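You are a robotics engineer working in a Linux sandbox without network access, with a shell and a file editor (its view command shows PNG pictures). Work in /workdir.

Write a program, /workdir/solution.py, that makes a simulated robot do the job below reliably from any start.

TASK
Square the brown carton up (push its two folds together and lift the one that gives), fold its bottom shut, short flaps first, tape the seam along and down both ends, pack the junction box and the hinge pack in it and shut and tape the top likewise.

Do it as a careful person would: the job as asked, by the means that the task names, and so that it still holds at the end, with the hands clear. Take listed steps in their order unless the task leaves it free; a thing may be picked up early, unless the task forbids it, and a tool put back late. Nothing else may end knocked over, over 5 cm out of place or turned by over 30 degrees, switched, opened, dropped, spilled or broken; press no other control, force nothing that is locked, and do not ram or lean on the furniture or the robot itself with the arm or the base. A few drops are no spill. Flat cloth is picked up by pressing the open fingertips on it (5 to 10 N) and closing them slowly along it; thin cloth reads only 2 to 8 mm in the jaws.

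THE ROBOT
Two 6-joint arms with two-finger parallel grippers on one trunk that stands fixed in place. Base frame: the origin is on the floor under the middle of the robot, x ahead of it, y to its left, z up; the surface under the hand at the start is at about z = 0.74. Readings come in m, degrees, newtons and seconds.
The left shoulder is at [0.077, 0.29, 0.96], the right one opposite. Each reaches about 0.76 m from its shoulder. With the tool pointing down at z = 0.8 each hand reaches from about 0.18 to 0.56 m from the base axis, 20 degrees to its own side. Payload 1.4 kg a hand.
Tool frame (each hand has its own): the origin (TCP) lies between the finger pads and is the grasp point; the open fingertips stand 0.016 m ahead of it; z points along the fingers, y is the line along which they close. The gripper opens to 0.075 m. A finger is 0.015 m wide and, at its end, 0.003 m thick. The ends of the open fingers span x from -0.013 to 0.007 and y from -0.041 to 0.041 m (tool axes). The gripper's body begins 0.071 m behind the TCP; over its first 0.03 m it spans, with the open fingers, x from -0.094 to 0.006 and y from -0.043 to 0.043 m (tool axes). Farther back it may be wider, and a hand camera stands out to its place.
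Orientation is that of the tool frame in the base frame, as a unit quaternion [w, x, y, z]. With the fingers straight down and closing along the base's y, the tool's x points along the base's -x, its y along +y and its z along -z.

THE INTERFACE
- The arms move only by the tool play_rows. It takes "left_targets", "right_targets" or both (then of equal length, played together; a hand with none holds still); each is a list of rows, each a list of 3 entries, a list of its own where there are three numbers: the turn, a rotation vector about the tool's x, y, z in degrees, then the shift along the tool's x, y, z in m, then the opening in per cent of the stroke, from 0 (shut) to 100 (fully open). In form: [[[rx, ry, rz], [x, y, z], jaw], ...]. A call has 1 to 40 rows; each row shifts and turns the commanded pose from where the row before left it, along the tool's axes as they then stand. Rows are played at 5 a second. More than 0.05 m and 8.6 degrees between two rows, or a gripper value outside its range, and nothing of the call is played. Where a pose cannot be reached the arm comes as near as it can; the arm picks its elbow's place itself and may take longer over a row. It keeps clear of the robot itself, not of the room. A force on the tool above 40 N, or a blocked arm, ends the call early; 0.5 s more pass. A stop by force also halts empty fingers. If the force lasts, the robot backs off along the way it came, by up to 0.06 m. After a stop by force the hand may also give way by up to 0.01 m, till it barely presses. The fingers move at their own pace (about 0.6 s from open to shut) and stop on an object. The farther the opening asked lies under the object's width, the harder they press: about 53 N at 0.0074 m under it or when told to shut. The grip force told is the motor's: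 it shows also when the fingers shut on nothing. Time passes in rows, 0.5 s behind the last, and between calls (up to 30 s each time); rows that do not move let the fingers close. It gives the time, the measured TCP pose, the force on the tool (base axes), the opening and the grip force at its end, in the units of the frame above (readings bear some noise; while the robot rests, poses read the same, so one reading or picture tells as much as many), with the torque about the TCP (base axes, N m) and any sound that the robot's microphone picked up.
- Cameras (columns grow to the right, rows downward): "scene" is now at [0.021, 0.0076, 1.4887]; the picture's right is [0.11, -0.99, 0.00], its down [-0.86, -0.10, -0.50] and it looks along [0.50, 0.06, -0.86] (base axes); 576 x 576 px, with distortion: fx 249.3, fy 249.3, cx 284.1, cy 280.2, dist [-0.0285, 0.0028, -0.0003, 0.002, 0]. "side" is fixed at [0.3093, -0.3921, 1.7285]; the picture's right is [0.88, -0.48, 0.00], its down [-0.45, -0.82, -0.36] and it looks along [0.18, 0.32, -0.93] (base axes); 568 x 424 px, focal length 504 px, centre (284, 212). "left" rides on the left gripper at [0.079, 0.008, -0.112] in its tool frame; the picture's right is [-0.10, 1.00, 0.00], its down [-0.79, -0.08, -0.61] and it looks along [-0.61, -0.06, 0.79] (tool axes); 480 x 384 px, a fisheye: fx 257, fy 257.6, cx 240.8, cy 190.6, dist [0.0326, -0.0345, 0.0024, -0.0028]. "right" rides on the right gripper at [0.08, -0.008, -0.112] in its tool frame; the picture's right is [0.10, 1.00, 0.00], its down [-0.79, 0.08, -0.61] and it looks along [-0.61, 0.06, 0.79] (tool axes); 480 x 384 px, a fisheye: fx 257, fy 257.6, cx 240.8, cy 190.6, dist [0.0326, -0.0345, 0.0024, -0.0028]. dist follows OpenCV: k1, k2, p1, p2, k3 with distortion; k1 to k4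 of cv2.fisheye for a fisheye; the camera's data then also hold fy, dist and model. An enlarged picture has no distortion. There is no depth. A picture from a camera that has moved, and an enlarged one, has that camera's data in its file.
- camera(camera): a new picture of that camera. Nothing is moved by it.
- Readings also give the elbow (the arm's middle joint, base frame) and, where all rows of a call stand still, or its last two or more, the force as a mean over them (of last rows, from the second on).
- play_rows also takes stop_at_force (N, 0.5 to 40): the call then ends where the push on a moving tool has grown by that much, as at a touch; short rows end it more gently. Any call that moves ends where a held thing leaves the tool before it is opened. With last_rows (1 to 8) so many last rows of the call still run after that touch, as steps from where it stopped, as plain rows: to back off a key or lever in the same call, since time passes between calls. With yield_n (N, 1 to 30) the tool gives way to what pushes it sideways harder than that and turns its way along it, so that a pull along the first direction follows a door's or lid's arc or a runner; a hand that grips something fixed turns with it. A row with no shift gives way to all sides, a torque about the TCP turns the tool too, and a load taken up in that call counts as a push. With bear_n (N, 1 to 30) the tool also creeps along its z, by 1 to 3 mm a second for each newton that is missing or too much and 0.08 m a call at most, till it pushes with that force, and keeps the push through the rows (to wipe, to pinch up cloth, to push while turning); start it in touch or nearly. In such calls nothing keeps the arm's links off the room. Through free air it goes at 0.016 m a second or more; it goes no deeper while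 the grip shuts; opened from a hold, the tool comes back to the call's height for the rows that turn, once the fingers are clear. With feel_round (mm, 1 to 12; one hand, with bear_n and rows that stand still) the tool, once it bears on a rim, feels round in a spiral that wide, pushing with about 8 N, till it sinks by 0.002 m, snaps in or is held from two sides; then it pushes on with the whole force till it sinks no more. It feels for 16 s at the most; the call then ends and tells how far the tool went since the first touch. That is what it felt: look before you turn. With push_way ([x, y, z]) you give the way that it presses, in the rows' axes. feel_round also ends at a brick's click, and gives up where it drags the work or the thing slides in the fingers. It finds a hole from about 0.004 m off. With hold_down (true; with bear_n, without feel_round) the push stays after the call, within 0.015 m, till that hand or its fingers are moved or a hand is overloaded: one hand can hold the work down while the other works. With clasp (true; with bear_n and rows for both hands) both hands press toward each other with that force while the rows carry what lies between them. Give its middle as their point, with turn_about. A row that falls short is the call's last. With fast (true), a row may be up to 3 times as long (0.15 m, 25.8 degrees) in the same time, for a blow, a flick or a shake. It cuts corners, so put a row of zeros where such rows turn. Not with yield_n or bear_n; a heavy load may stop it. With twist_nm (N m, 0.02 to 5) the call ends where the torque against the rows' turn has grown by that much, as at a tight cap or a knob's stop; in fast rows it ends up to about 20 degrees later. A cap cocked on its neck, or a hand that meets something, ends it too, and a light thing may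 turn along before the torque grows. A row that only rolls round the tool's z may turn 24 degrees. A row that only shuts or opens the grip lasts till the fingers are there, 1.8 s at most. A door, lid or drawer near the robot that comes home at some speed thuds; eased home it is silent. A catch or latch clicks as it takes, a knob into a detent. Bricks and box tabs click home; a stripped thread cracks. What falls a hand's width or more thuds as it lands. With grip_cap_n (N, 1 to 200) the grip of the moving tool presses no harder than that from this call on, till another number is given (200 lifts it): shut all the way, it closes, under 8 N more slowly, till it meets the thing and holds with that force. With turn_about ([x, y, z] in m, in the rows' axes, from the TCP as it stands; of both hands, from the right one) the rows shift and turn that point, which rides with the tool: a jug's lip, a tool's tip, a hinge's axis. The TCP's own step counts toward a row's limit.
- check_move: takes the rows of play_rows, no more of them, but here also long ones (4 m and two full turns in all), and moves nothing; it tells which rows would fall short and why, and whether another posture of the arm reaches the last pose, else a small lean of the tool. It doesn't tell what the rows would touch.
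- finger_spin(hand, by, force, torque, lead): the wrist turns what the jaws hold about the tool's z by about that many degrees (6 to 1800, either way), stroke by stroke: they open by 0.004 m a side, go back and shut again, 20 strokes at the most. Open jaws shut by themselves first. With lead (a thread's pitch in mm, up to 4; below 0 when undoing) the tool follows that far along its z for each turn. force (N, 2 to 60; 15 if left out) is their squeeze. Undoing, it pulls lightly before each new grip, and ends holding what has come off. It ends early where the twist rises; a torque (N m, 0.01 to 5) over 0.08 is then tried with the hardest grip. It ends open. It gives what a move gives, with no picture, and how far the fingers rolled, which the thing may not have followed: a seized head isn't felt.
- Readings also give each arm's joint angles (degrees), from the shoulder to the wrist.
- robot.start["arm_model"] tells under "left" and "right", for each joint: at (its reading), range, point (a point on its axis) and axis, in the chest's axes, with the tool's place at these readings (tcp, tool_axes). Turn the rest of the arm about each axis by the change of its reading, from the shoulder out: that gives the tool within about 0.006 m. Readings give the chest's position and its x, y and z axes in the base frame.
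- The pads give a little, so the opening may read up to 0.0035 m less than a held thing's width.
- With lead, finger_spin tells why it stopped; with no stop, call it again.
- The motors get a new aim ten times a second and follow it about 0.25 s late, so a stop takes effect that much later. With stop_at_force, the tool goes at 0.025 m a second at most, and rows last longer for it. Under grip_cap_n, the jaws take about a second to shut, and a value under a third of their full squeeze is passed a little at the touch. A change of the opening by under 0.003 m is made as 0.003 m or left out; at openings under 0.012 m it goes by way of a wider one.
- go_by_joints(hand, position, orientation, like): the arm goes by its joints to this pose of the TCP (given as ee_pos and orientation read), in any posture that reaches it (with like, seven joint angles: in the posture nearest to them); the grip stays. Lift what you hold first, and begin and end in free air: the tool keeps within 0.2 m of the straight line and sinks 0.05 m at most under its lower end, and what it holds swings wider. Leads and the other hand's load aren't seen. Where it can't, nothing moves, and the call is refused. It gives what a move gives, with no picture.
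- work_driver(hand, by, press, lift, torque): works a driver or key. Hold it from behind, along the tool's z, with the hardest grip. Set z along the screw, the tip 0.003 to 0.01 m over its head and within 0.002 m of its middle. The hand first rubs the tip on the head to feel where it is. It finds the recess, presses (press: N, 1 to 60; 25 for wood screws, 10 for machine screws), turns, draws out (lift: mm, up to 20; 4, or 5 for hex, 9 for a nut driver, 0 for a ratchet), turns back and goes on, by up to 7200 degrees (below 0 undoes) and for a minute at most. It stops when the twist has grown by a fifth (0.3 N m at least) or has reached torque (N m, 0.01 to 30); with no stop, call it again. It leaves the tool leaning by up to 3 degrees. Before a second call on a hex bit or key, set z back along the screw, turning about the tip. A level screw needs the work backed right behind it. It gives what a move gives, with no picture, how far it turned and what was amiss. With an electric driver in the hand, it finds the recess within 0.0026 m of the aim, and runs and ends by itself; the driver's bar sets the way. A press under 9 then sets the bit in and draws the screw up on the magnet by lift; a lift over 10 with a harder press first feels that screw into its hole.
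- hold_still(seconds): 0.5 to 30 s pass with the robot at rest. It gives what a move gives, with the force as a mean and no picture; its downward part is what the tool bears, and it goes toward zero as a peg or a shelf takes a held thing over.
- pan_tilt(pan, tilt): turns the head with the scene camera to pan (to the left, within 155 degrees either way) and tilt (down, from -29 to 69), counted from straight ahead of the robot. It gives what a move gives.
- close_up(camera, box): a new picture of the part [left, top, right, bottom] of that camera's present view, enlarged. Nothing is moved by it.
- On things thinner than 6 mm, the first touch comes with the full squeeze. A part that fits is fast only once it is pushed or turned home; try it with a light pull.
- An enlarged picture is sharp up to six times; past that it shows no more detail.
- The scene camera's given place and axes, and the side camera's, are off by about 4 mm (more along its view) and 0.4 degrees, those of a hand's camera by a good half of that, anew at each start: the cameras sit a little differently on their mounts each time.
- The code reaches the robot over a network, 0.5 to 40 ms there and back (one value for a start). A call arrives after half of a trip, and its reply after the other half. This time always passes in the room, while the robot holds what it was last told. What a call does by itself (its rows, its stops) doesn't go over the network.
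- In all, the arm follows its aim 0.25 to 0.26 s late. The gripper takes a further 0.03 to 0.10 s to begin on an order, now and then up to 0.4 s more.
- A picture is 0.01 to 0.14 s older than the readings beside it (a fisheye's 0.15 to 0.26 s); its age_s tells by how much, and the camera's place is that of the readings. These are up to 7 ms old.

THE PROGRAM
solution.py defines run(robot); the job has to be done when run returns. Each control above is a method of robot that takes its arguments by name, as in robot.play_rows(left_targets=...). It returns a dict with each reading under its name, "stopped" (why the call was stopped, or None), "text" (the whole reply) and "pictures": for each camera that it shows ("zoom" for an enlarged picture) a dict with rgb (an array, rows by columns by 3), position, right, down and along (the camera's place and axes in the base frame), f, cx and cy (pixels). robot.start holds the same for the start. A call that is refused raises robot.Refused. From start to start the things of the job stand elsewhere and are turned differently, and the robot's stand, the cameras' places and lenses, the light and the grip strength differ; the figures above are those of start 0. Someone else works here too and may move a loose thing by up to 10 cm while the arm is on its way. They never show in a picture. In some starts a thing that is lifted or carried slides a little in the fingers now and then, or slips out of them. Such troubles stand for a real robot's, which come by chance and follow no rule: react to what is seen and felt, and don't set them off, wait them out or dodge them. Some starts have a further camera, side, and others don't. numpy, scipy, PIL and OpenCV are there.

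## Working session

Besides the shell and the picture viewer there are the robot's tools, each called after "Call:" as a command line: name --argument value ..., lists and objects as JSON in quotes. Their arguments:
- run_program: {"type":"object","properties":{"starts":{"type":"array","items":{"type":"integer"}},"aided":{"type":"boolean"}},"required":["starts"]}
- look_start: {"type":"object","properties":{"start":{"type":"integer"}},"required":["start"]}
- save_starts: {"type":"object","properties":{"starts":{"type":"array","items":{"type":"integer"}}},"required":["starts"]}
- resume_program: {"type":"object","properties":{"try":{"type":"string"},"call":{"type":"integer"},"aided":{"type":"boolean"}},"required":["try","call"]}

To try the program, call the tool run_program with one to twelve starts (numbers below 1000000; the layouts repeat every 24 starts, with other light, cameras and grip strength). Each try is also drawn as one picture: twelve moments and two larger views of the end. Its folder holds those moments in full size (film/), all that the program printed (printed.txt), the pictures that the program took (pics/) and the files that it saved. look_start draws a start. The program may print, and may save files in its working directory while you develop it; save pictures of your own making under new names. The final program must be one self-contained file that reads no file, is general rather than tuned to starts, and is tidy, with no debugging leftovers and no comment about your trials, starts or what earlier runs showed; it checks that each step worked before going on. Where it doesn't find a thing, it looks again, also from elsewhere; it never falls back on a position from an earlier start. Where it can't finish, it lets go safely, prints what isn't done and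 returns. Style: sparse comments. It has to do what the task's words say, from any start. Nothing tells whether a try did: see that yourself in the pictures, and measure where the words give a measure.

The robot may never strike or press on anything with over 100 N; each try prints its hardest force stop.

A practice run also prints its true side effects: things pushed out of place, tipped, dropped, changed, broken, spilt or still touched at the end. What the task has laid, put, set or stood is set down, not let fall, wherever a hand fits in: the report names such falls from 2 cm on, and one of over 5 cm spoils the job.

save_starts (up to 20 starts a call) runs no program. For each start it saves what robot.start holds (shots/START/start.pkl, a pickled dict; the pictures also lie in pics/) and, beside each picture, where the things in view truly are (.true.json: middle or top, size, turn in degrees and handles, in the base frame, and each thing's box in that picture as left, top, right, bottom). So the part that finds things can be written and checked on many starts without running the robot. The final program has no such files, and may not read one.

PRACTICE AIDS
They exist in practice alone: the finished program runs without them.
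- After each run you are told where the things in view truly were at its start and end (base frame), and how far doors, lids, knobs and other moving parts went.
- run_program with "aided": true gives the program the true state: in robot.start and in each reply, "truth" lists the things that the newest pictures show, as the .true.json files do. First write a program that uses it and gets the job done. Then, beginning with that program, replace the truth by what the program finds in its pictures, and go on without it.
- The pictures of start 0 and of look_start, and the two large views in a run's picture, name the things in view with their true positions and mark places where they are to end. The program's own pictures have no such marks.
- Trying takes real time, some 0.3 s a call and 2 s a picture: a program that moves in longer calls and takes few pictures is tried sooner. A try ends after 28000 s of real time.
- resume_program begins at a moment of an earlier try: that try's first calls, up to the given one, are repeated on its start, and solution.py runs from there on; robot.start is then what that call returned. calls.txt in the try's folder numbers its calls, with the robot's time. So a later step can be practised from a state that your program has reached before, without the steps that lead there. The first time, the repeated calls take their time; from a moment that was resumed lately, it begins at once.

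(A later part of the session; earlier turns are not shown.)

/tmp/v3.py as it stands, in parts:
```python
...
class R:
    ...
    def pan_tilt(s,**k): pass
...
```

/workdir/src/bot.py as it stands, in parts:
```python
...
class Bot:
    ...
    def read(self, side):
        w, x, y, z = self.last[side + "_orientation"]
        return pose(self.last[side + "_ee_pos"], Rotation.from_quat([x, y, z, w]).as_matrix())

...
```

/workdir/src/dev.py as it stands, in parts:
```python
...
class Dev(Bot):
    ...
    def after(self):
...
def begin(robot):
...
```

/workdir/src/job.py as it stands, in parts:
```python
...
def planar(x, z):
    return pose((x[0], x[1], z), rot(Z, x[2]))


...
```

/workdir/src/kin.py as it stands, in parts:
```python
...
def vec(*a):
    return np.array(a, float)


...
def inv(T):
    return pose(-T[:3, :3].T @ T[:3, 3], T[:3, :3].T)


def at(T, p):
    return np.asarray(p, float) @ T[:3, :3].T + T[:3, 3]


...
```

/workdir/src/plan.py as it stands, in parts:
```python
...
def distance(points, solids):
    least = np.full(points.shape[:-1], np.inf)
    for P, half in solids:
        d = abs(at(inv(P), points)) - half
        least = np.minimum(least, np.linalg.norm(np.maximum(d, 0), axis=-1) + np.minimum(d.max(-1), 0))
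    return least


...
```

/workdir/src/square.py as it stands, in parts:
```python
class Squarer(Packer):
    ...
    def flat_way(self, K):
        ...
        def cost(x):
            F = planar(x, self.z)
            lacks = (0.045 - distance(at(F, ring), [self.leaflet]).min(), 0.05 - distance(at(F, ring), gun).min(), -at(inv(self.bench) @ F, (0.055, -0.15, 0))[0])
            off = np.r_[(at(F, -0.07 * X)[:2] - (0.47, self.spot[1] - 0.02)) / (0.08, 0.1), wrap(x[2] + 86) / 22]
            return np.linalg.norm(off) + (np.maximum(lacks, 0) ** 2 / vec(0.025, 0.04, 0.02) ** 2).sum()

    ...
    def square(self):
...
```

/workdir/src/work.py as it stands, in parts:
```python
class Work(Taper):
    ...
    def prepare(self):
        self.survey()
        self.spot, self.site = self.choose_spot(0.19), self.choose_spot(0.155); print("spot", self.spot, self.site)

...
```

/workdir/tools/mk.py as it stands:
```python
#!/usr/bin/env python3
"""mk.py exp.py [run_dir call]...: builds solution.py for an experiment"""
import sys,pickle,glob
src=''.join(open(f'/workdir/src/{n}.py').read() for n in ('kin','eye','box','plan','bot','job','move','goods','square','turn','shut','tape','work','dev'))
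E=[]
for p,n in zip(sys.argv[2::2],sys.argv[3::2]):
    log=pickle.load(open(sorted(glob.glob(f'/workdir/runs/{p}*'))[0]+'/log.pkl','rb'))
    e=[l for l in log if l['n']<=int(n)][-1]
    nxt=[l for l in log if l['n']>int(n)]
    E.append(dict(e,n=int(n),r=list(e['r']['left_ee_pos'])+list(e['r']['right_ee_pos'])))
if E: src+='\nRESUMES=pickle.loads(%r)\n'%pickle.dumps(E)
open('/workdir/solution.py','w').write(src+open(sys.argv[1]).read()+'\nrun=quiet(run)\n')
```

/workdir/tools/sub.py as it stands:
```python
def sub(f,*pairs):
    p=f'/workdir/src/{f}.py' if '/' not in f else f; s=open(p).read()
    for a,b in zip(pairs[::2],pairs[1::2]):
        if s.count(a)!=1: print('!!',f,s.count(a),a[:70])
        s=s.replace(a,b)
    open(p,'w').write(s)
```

View /workdir/v/a.png

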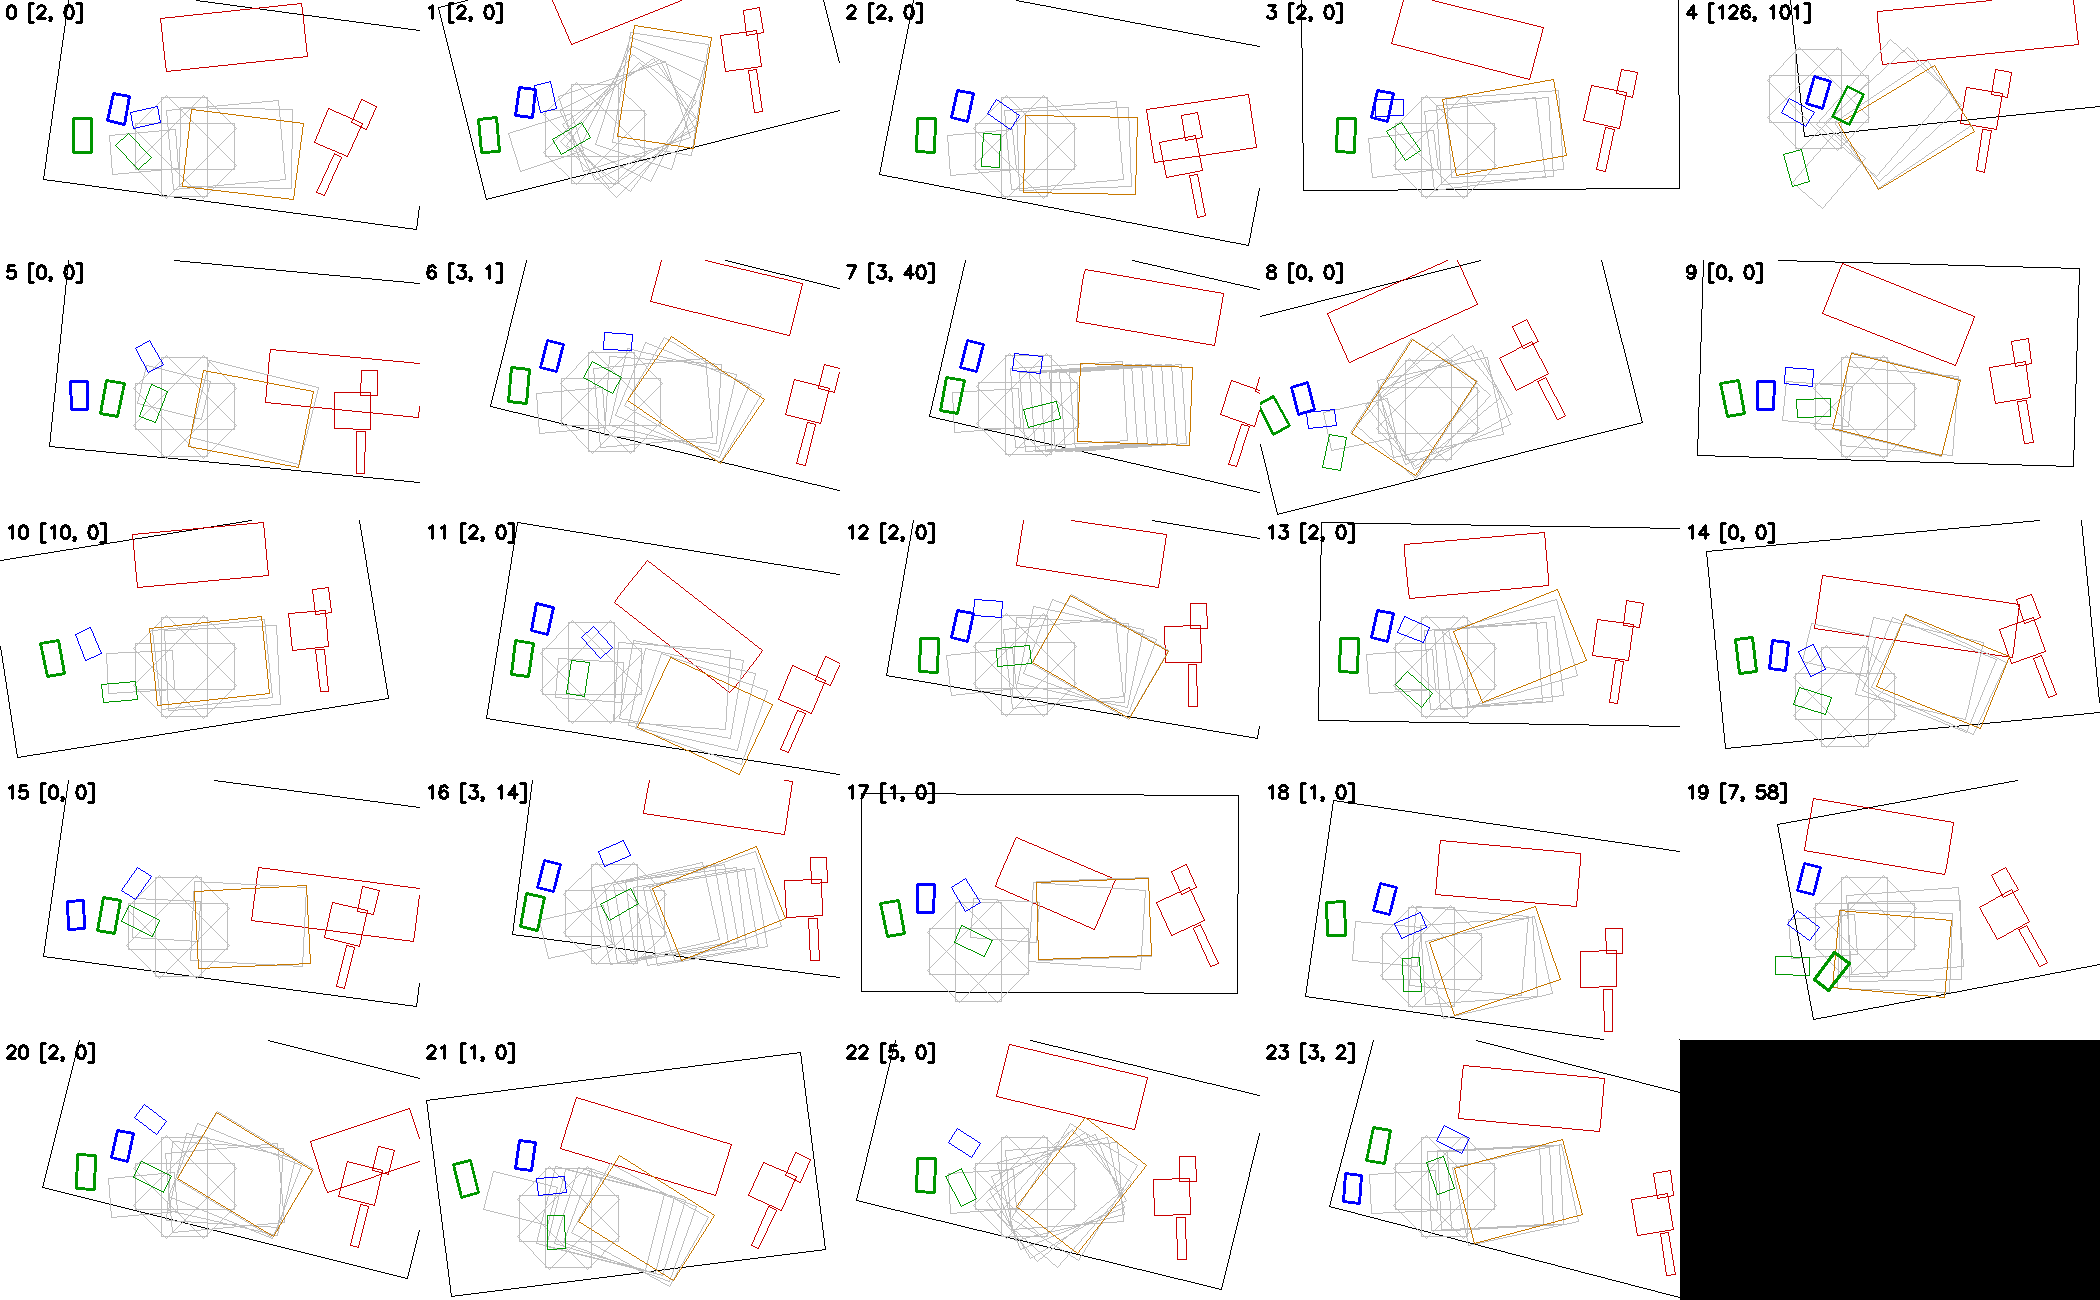

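```bash
cd /workdir && python3 - <<'E'
exec(open('/workdir/tools/sub.py').read())
sub('/workdir/src/square.py','''            F = planar(x, self.z)
            lacks = (0.045 - distance(at(F, ring), [self.leaflet]).min(), 0.05 - distance(at(F, ring), gun).min(), -at(inv(self.bench) @ F, (0.055, -0.15, 0))[0])
''','''            F = planar(x, self.z)
            near, left = at(inv(self.bench) @ F, [(0.055, -0.15, 0), (-0.46, 0, 0)])
            lacks = 0.045 - distance(at(F, ring), [self.leaflet]).min(), 0.05 - distance(at(F, ring), gun).min(), -near[0], left[1]
''','vec(0.025, 0.04, 0.02) ** 2','vec(0.025, 0.04, 0.02, 0.04) ** 2')
E
cat > exp/e66.py <<'E'
def run(robot):
    b,j=begin(robot)
    try:
        j.prepare()
    finally:
        b.last=robot.pan_tilt(pan=120,tilt=0); b.after()
E
python3 tools/mk.py exp/e66.py; sed -n 60,241p src/eye.py
```

```text
def nudged(T, d):
    return pose(T[:3, 3] + d[:3], expm(d[3:6]) @ T[:3, :3])


def locate(cam, top, z, usable, reaches=(44, 8, 3)):
    """Matches a hand picture to the table's grain: the camera as it truly stands, table points and their pixels."""
    G, ref, half = grid(z), grain(top), 16
    for reach in reaches:
        image, seen = sample(cam, G)
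        ray = G - cam["position"]
        seen &= np.linalg.norm(ray, axis=-1) < 2.2 * abs(ray[0, 0, 2])
        good = cv2.erode((seen & usable).astype(np.uint8), np.ones((2 * half, 2 * half), np.uint8))
        mine, m = grain(image), half + reach
        a, b = [], []
        for i in range(m, G.shape[0] - m, 14):
            for j in range(m, G.shape[1] - m, 14):
                if not good[i, j]:
                    continue
                score = cv2.matchTemplate(ref[i - m:i + m + 1, j - m:j + m + 1], mine[i - half:i + half + 1, j - half:j + half + 1], cv2.TM_CCOEFF_NORMED)
                p, q = np.unravel_index(score.argmax(), score.shape)
                if score[p, q] > (0.55 if reach > 10 else 0.75) and 0 < p < 2 * reach and 0 < q < 2 * reach:
                    peak = [(s[2] - s[0]) / (4 * s[1] - 2 * s[0] - 2 * s[2] + 1e-9) for s in (score[p - 1:p + 2, q], score[p, q - 1:q + 2])]
                    a.append(G[i, j])
                    b.append(G[i, j] + CELL * vec(p - reach + peak[0], q - reach + peak[1], 0))
        if len(a) < 15:
            return None
        a, b = np.array(a), np.array(b)
        keep = cv2.findHomography(a[:, :2] * 1000, b[:, :2] * 1000, cv2.RANSAC, 3 if reach > 10 else 1.2)[1].ravel() > 0
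        if keep.sum() < 15:
            return None
        points, pixels, V = b[keep], project(cam, a[keep]), view(cam)
        fit = least_squares(lambda d: np.r_[(project(placed(cam, nudged(V, d)), points) - pixels).ravel(), d[:3] * 50, d[3:] * 10], np.zeros(6), loss="soft_l1")
        cam = placed(cam, nudged(V, fit.x))
    return cam, points, pixels


def truer(side, q, arm):
    """The tool's true pose at read joint angles."""
    T = fk(side, q + slip(side, q, arm))
    return shifted(T, arm[9:18].reshape(3, 3) @ (at(T, -TCP) - BASE[side] - AMID))


def joints(side, T, arm):
    q = ik(side, shifted(T, -arm[9:18].reshape(3, 3) @ (at(T, -TCP) - BASE[side] - AMID)))[0]
    return q - slip(side, q - slip(side, q - arm[:6], arm), arm)


def calibrate(scene, z, shots, doubt):
    """Fits the scene camera's place, the table's height, each arm's errors and its camera's mount to matched pictures."""
    arms = [np.r_[vec(0.01, 0.01, 0.015), k * vec(0.05, 0.04, 0.05), [0.009 * k] * 3, [0.005 * k] * 9, [0.002] * 3, [0.004] * 3] for k in doubt]
    spread = np.r_[[0.004] * 3, [0.007] * 3, 0.01, *arms, ([0.0008] * 3 + [0.003] * 3) * len(shots)]

    def errors(x, side, q, mount, cam, points, pixels):
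        eye, some = scene["position"] + x[:3], slice(None, None, len(points) // 30 + 1)
        ray = (points[some] - scene["position"]) @ expm(x[3:6]).T
        T = nudged(truer(side, q, x[7:]), x[31:]) @ nudged(mount, x[25:])
        return (project(placed(cam, T), eye + ray * (z + x[6] - eye[2]) / ray[:, 2:]) - pixels[some]).ravel() / 0.35

    x = np.zeros(len(spread))
    for n in range(5):
        H, g = np.diag(spread ** -2), x / spread ** 2
        for i, shot in enumerate(shots):
            mine = np.r_[:7, 7 + 24 * SIDES.index(shot[0]) + np.arange(24), 55 + 6 * i + np.arange(6)]
            r = errors(x[mine], *shot)
            J = np.array([errors(x[mine] + d, *shot) - r for d in np.eye(len(mine)) * 1e-6]) / 1e-6
            weighed = J / np.hypot(1, r / 3 * (n > 1))
            H[np.ix_(mine, mine)] += weighed @ J.T
            g[mine] += weighed @ r
        x -= np.linalg.solve(H, g)
    return placed(scene, nudged(view(scene), x)), z + x[6], dict(left=x[7:31], right=x[31:55])


TINTS = dict(wood=(0, 0), card=(0.045, 0.14), tape=(0.29, 0.62), red=(0.93, -0.03), grey=(-0.11, -0.125), blue=(-0.3, -0.38))


def tint(rgb):
    return -np.diff(np.log(cv2.GaussianBlur(rgb.astype(np.float32), (0, 0), 1.3) + 3))


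def shade(rgb):
    return np.dstack([tint(rgb), np.log(cv2.GaussianBlur(rgb.sum(-1, dtype=np.float32), (0, 0), 0.8) + 20) / 5])


def commonest(tints):
    tints = tints.reshape(-1, 2)
    mode = np.median(tints, 0)
    for _ in range(6):
        mode = np.median(tints[np.linalg.norm(tints - mode, axis=1) < 0.06], 0)
    return mode


def kinds(rgb, wood):
    """Masks of the stuffs in a picture, told by their tint against the bench's."""
    nearest = np.linalg.norm((tint(rgb) - wood)[..., None, :] - np.float32(list(TINTS.values())), axis=-1).argmin(-1)
    return {name: np.float32(nearest == i) for i, name in enumerate(TINTS)}


def front_edge(top, stuff, start):
    """The first long step along the bench's grain on the way from start to the robot; its x points into the bench."""
    bare = (cv2.erode(stuff["wood"], np.ones((25, 25))) > 0) & (grid(0)[..., 0] > start[0] - 0.1)
    dx, dy = np.gradient(grain(top))
    yaws = np.degrees(np.angle(((dx + 1j * dy)[bare] ** 2).sum())) / 2 + np.arange(-3, 3.1, 0.5)
    back, shades, steps = np.arange(0, 0.45, 0.002), np.dstack([shade(cv2.medianBlur(top, 9)), stuff["grey"]]), []
    lattice = np.stack(np.broadcast_arrays(-back[:, None], np.linspace(-0.4, 0.45, 120), 0), -1)
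    for yaw in yaws:
        i, j = np.moveaxis(np.float32((at(pose(start, rot(Z, yaw)), lattice)[..., :2] - CORNER) / CELL), -1, 0)
        strip = cv2.remap(shades, j, i, cv2.INTER_NEAREST)
        steps.append(np.percentile(np.linalg.norm((strip[6:] - strip[:-6])[..., :3], axis=-1) + 0.04 * strip[6:, :, 3], 30, axis=1))
    first = np.argmax(np.max(steps, 0) > 0.035)
    return pose(start, rot(Z, yaws[np.array(steps)[:, first:first + 3].sum(1).argmax()])) @ pose(-X * back[first + 6])


def cover(cam, shapes):
    mask = np.zeros(cam["rgb"].shape[:2], np.uint8)
    for points in shapes:
        cv2.fillConvexPoly(mask, cv2.convexHull(np.int32(project(cam, points) * 16)), 1, shift=4)
    return mask


def covered(cam, shapes, weight):
    mask = cover(cam, shapes)
    return cv2.mean(weight, mask)[0] * cv2.countNonZero(mask)


def contrast(cam, ring):
    """How plainly the picture changes across a chain of edges, from 0 to 1."""
    ends = project(cam, ring)
    along = np.diff(ends, axis=0)[:, None]
    across = along[..., ::-1] * (2, -2) / np.linalg.norm(along, axis=-1, keepdims=True)
    spots = ends[:-1, None] + along * np.linspace(0.05, 0.95, 20)[:, None]
    a, b = (cv2.remap(cam["shade"], np.float32(spots + k * across), None, cv2.INTER_LINEAR, borderMode=cv2.BORDER_REPLICATE) for k in (1, -1))
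    return np.tanh(np.linalg.norm(a - b, axis=-1) / 0.15).mean()


def lifted(cam, pixel, z):
    ray = view(cam)[:3, :3] @ ((pixel[0] + 0.5 - cam["cx"]) / cam["f"], (pixel[1] + 0.5 - cam["cy"]) / cam["f"], 1)
    return cam["position"] + ray * (z - cam["position"][2]) / ray[2]


def climb(score, x, steps):
    simplex = np.r_[np.zeros((1, len(x))), np.eye(len(x))]
    fit = minimize(lambda d: -score(x + d * steps), simplex[0], method="Nelder-Mead", options=dict(initial_simplex=simplex, xatol=0.03, fatol=np.inf))
    return -fit.fun, x + fit.x * steps


def seek(cam, score, clue, middle, size, yaws, tries=1):
    """The x, y and yaw with the best score, for a thing whose middle lies near the densest places of the clue."""
    wide = size * cam["f"] / 0.8
    density, starts = cv2.blur(cv2.blur(clue, (int(wide),) * 2, borderType=cv2.BORDER_CONSTANT), (int(wide / 2),) * 2), []
    for _ in range(tries):
        pixel = cv2.minMaxLoc(density)[3]
        cv2.circle(density, pixel, int(wide / 2), 0, -1)
        starts += [vec(*(lifted(cam, pixel, middle[2]) - rot(Z, yaw) @ middle)[:2], yaw) for yaw in yaws]
    steps = vec(0.012, 0.012, 8)
    best = max((climb(score, x, steps) for x in sorted(starts, key=score)[-3:]), key=lambda found: found[0])
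    return climb(score, best[1], -steps / 3)


def slip(side, q, arm):
    """How far the joints truly stand from their readings: offsets, droop, and a shift of the tool as far as the posture allows."""
    points, axes, T = chain(side, q)
    J = np.c_[np.cross(axes, T[:3, 3] - points), axes]
    step = J @ np.linalg.solve(J.T @ J + 0.007 * np.eye(6), np.r_[arm[6:9], 0, 0, 0])
    return arm[:6] + droop(q) + step / max(1, abs(step).max() / 0.08)


def nearness(cam, P, half):
    """A picture of a sheet's inverse depth."""
    V = inv(view(cam)) @ P
    a, b, c = np.float32(V[:3, 2] / (V[:3, 2] @ V[:3, 3]))
    v, u = (np.float32(np.arange(n) + 0.5 - middle) / np.float32(cam["f"]) for n, middle in zip(cam["rgb"].shape, (cam["cy"], cam["cx"])))
    return (a * u + (b * v + c)[:, None]) * cover(cam, [at(P, CUBE * half * (1, 1, 0))])


def edges(cam):
    """How much each pixel speaks for or against an edge between it and the next one down, and the next one to the right."""
    slopes = [np.linalg.norm(np.gradient(cam["shade"], axis=k) * np.float32([1, 1, 5]), axis=-1) for k in (0, 1)]
    steep = np.hypot(*slopes)
    plain = [cv2.dilate(np.tanh(np.minimum(steep, 2 * s) / 0.06), np.ones(shape)) + 0.3 * np.tanh(s / 0.1) - 0.8 for s, shape in zip(slopes, ((3, 1), (1, 3)))]
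    return np.array(plain) * (1 - cv2.erode(cam["pale"], None)) * (1 - cv2.dilate(cam["tape"], np.ones((9, 9))))
```

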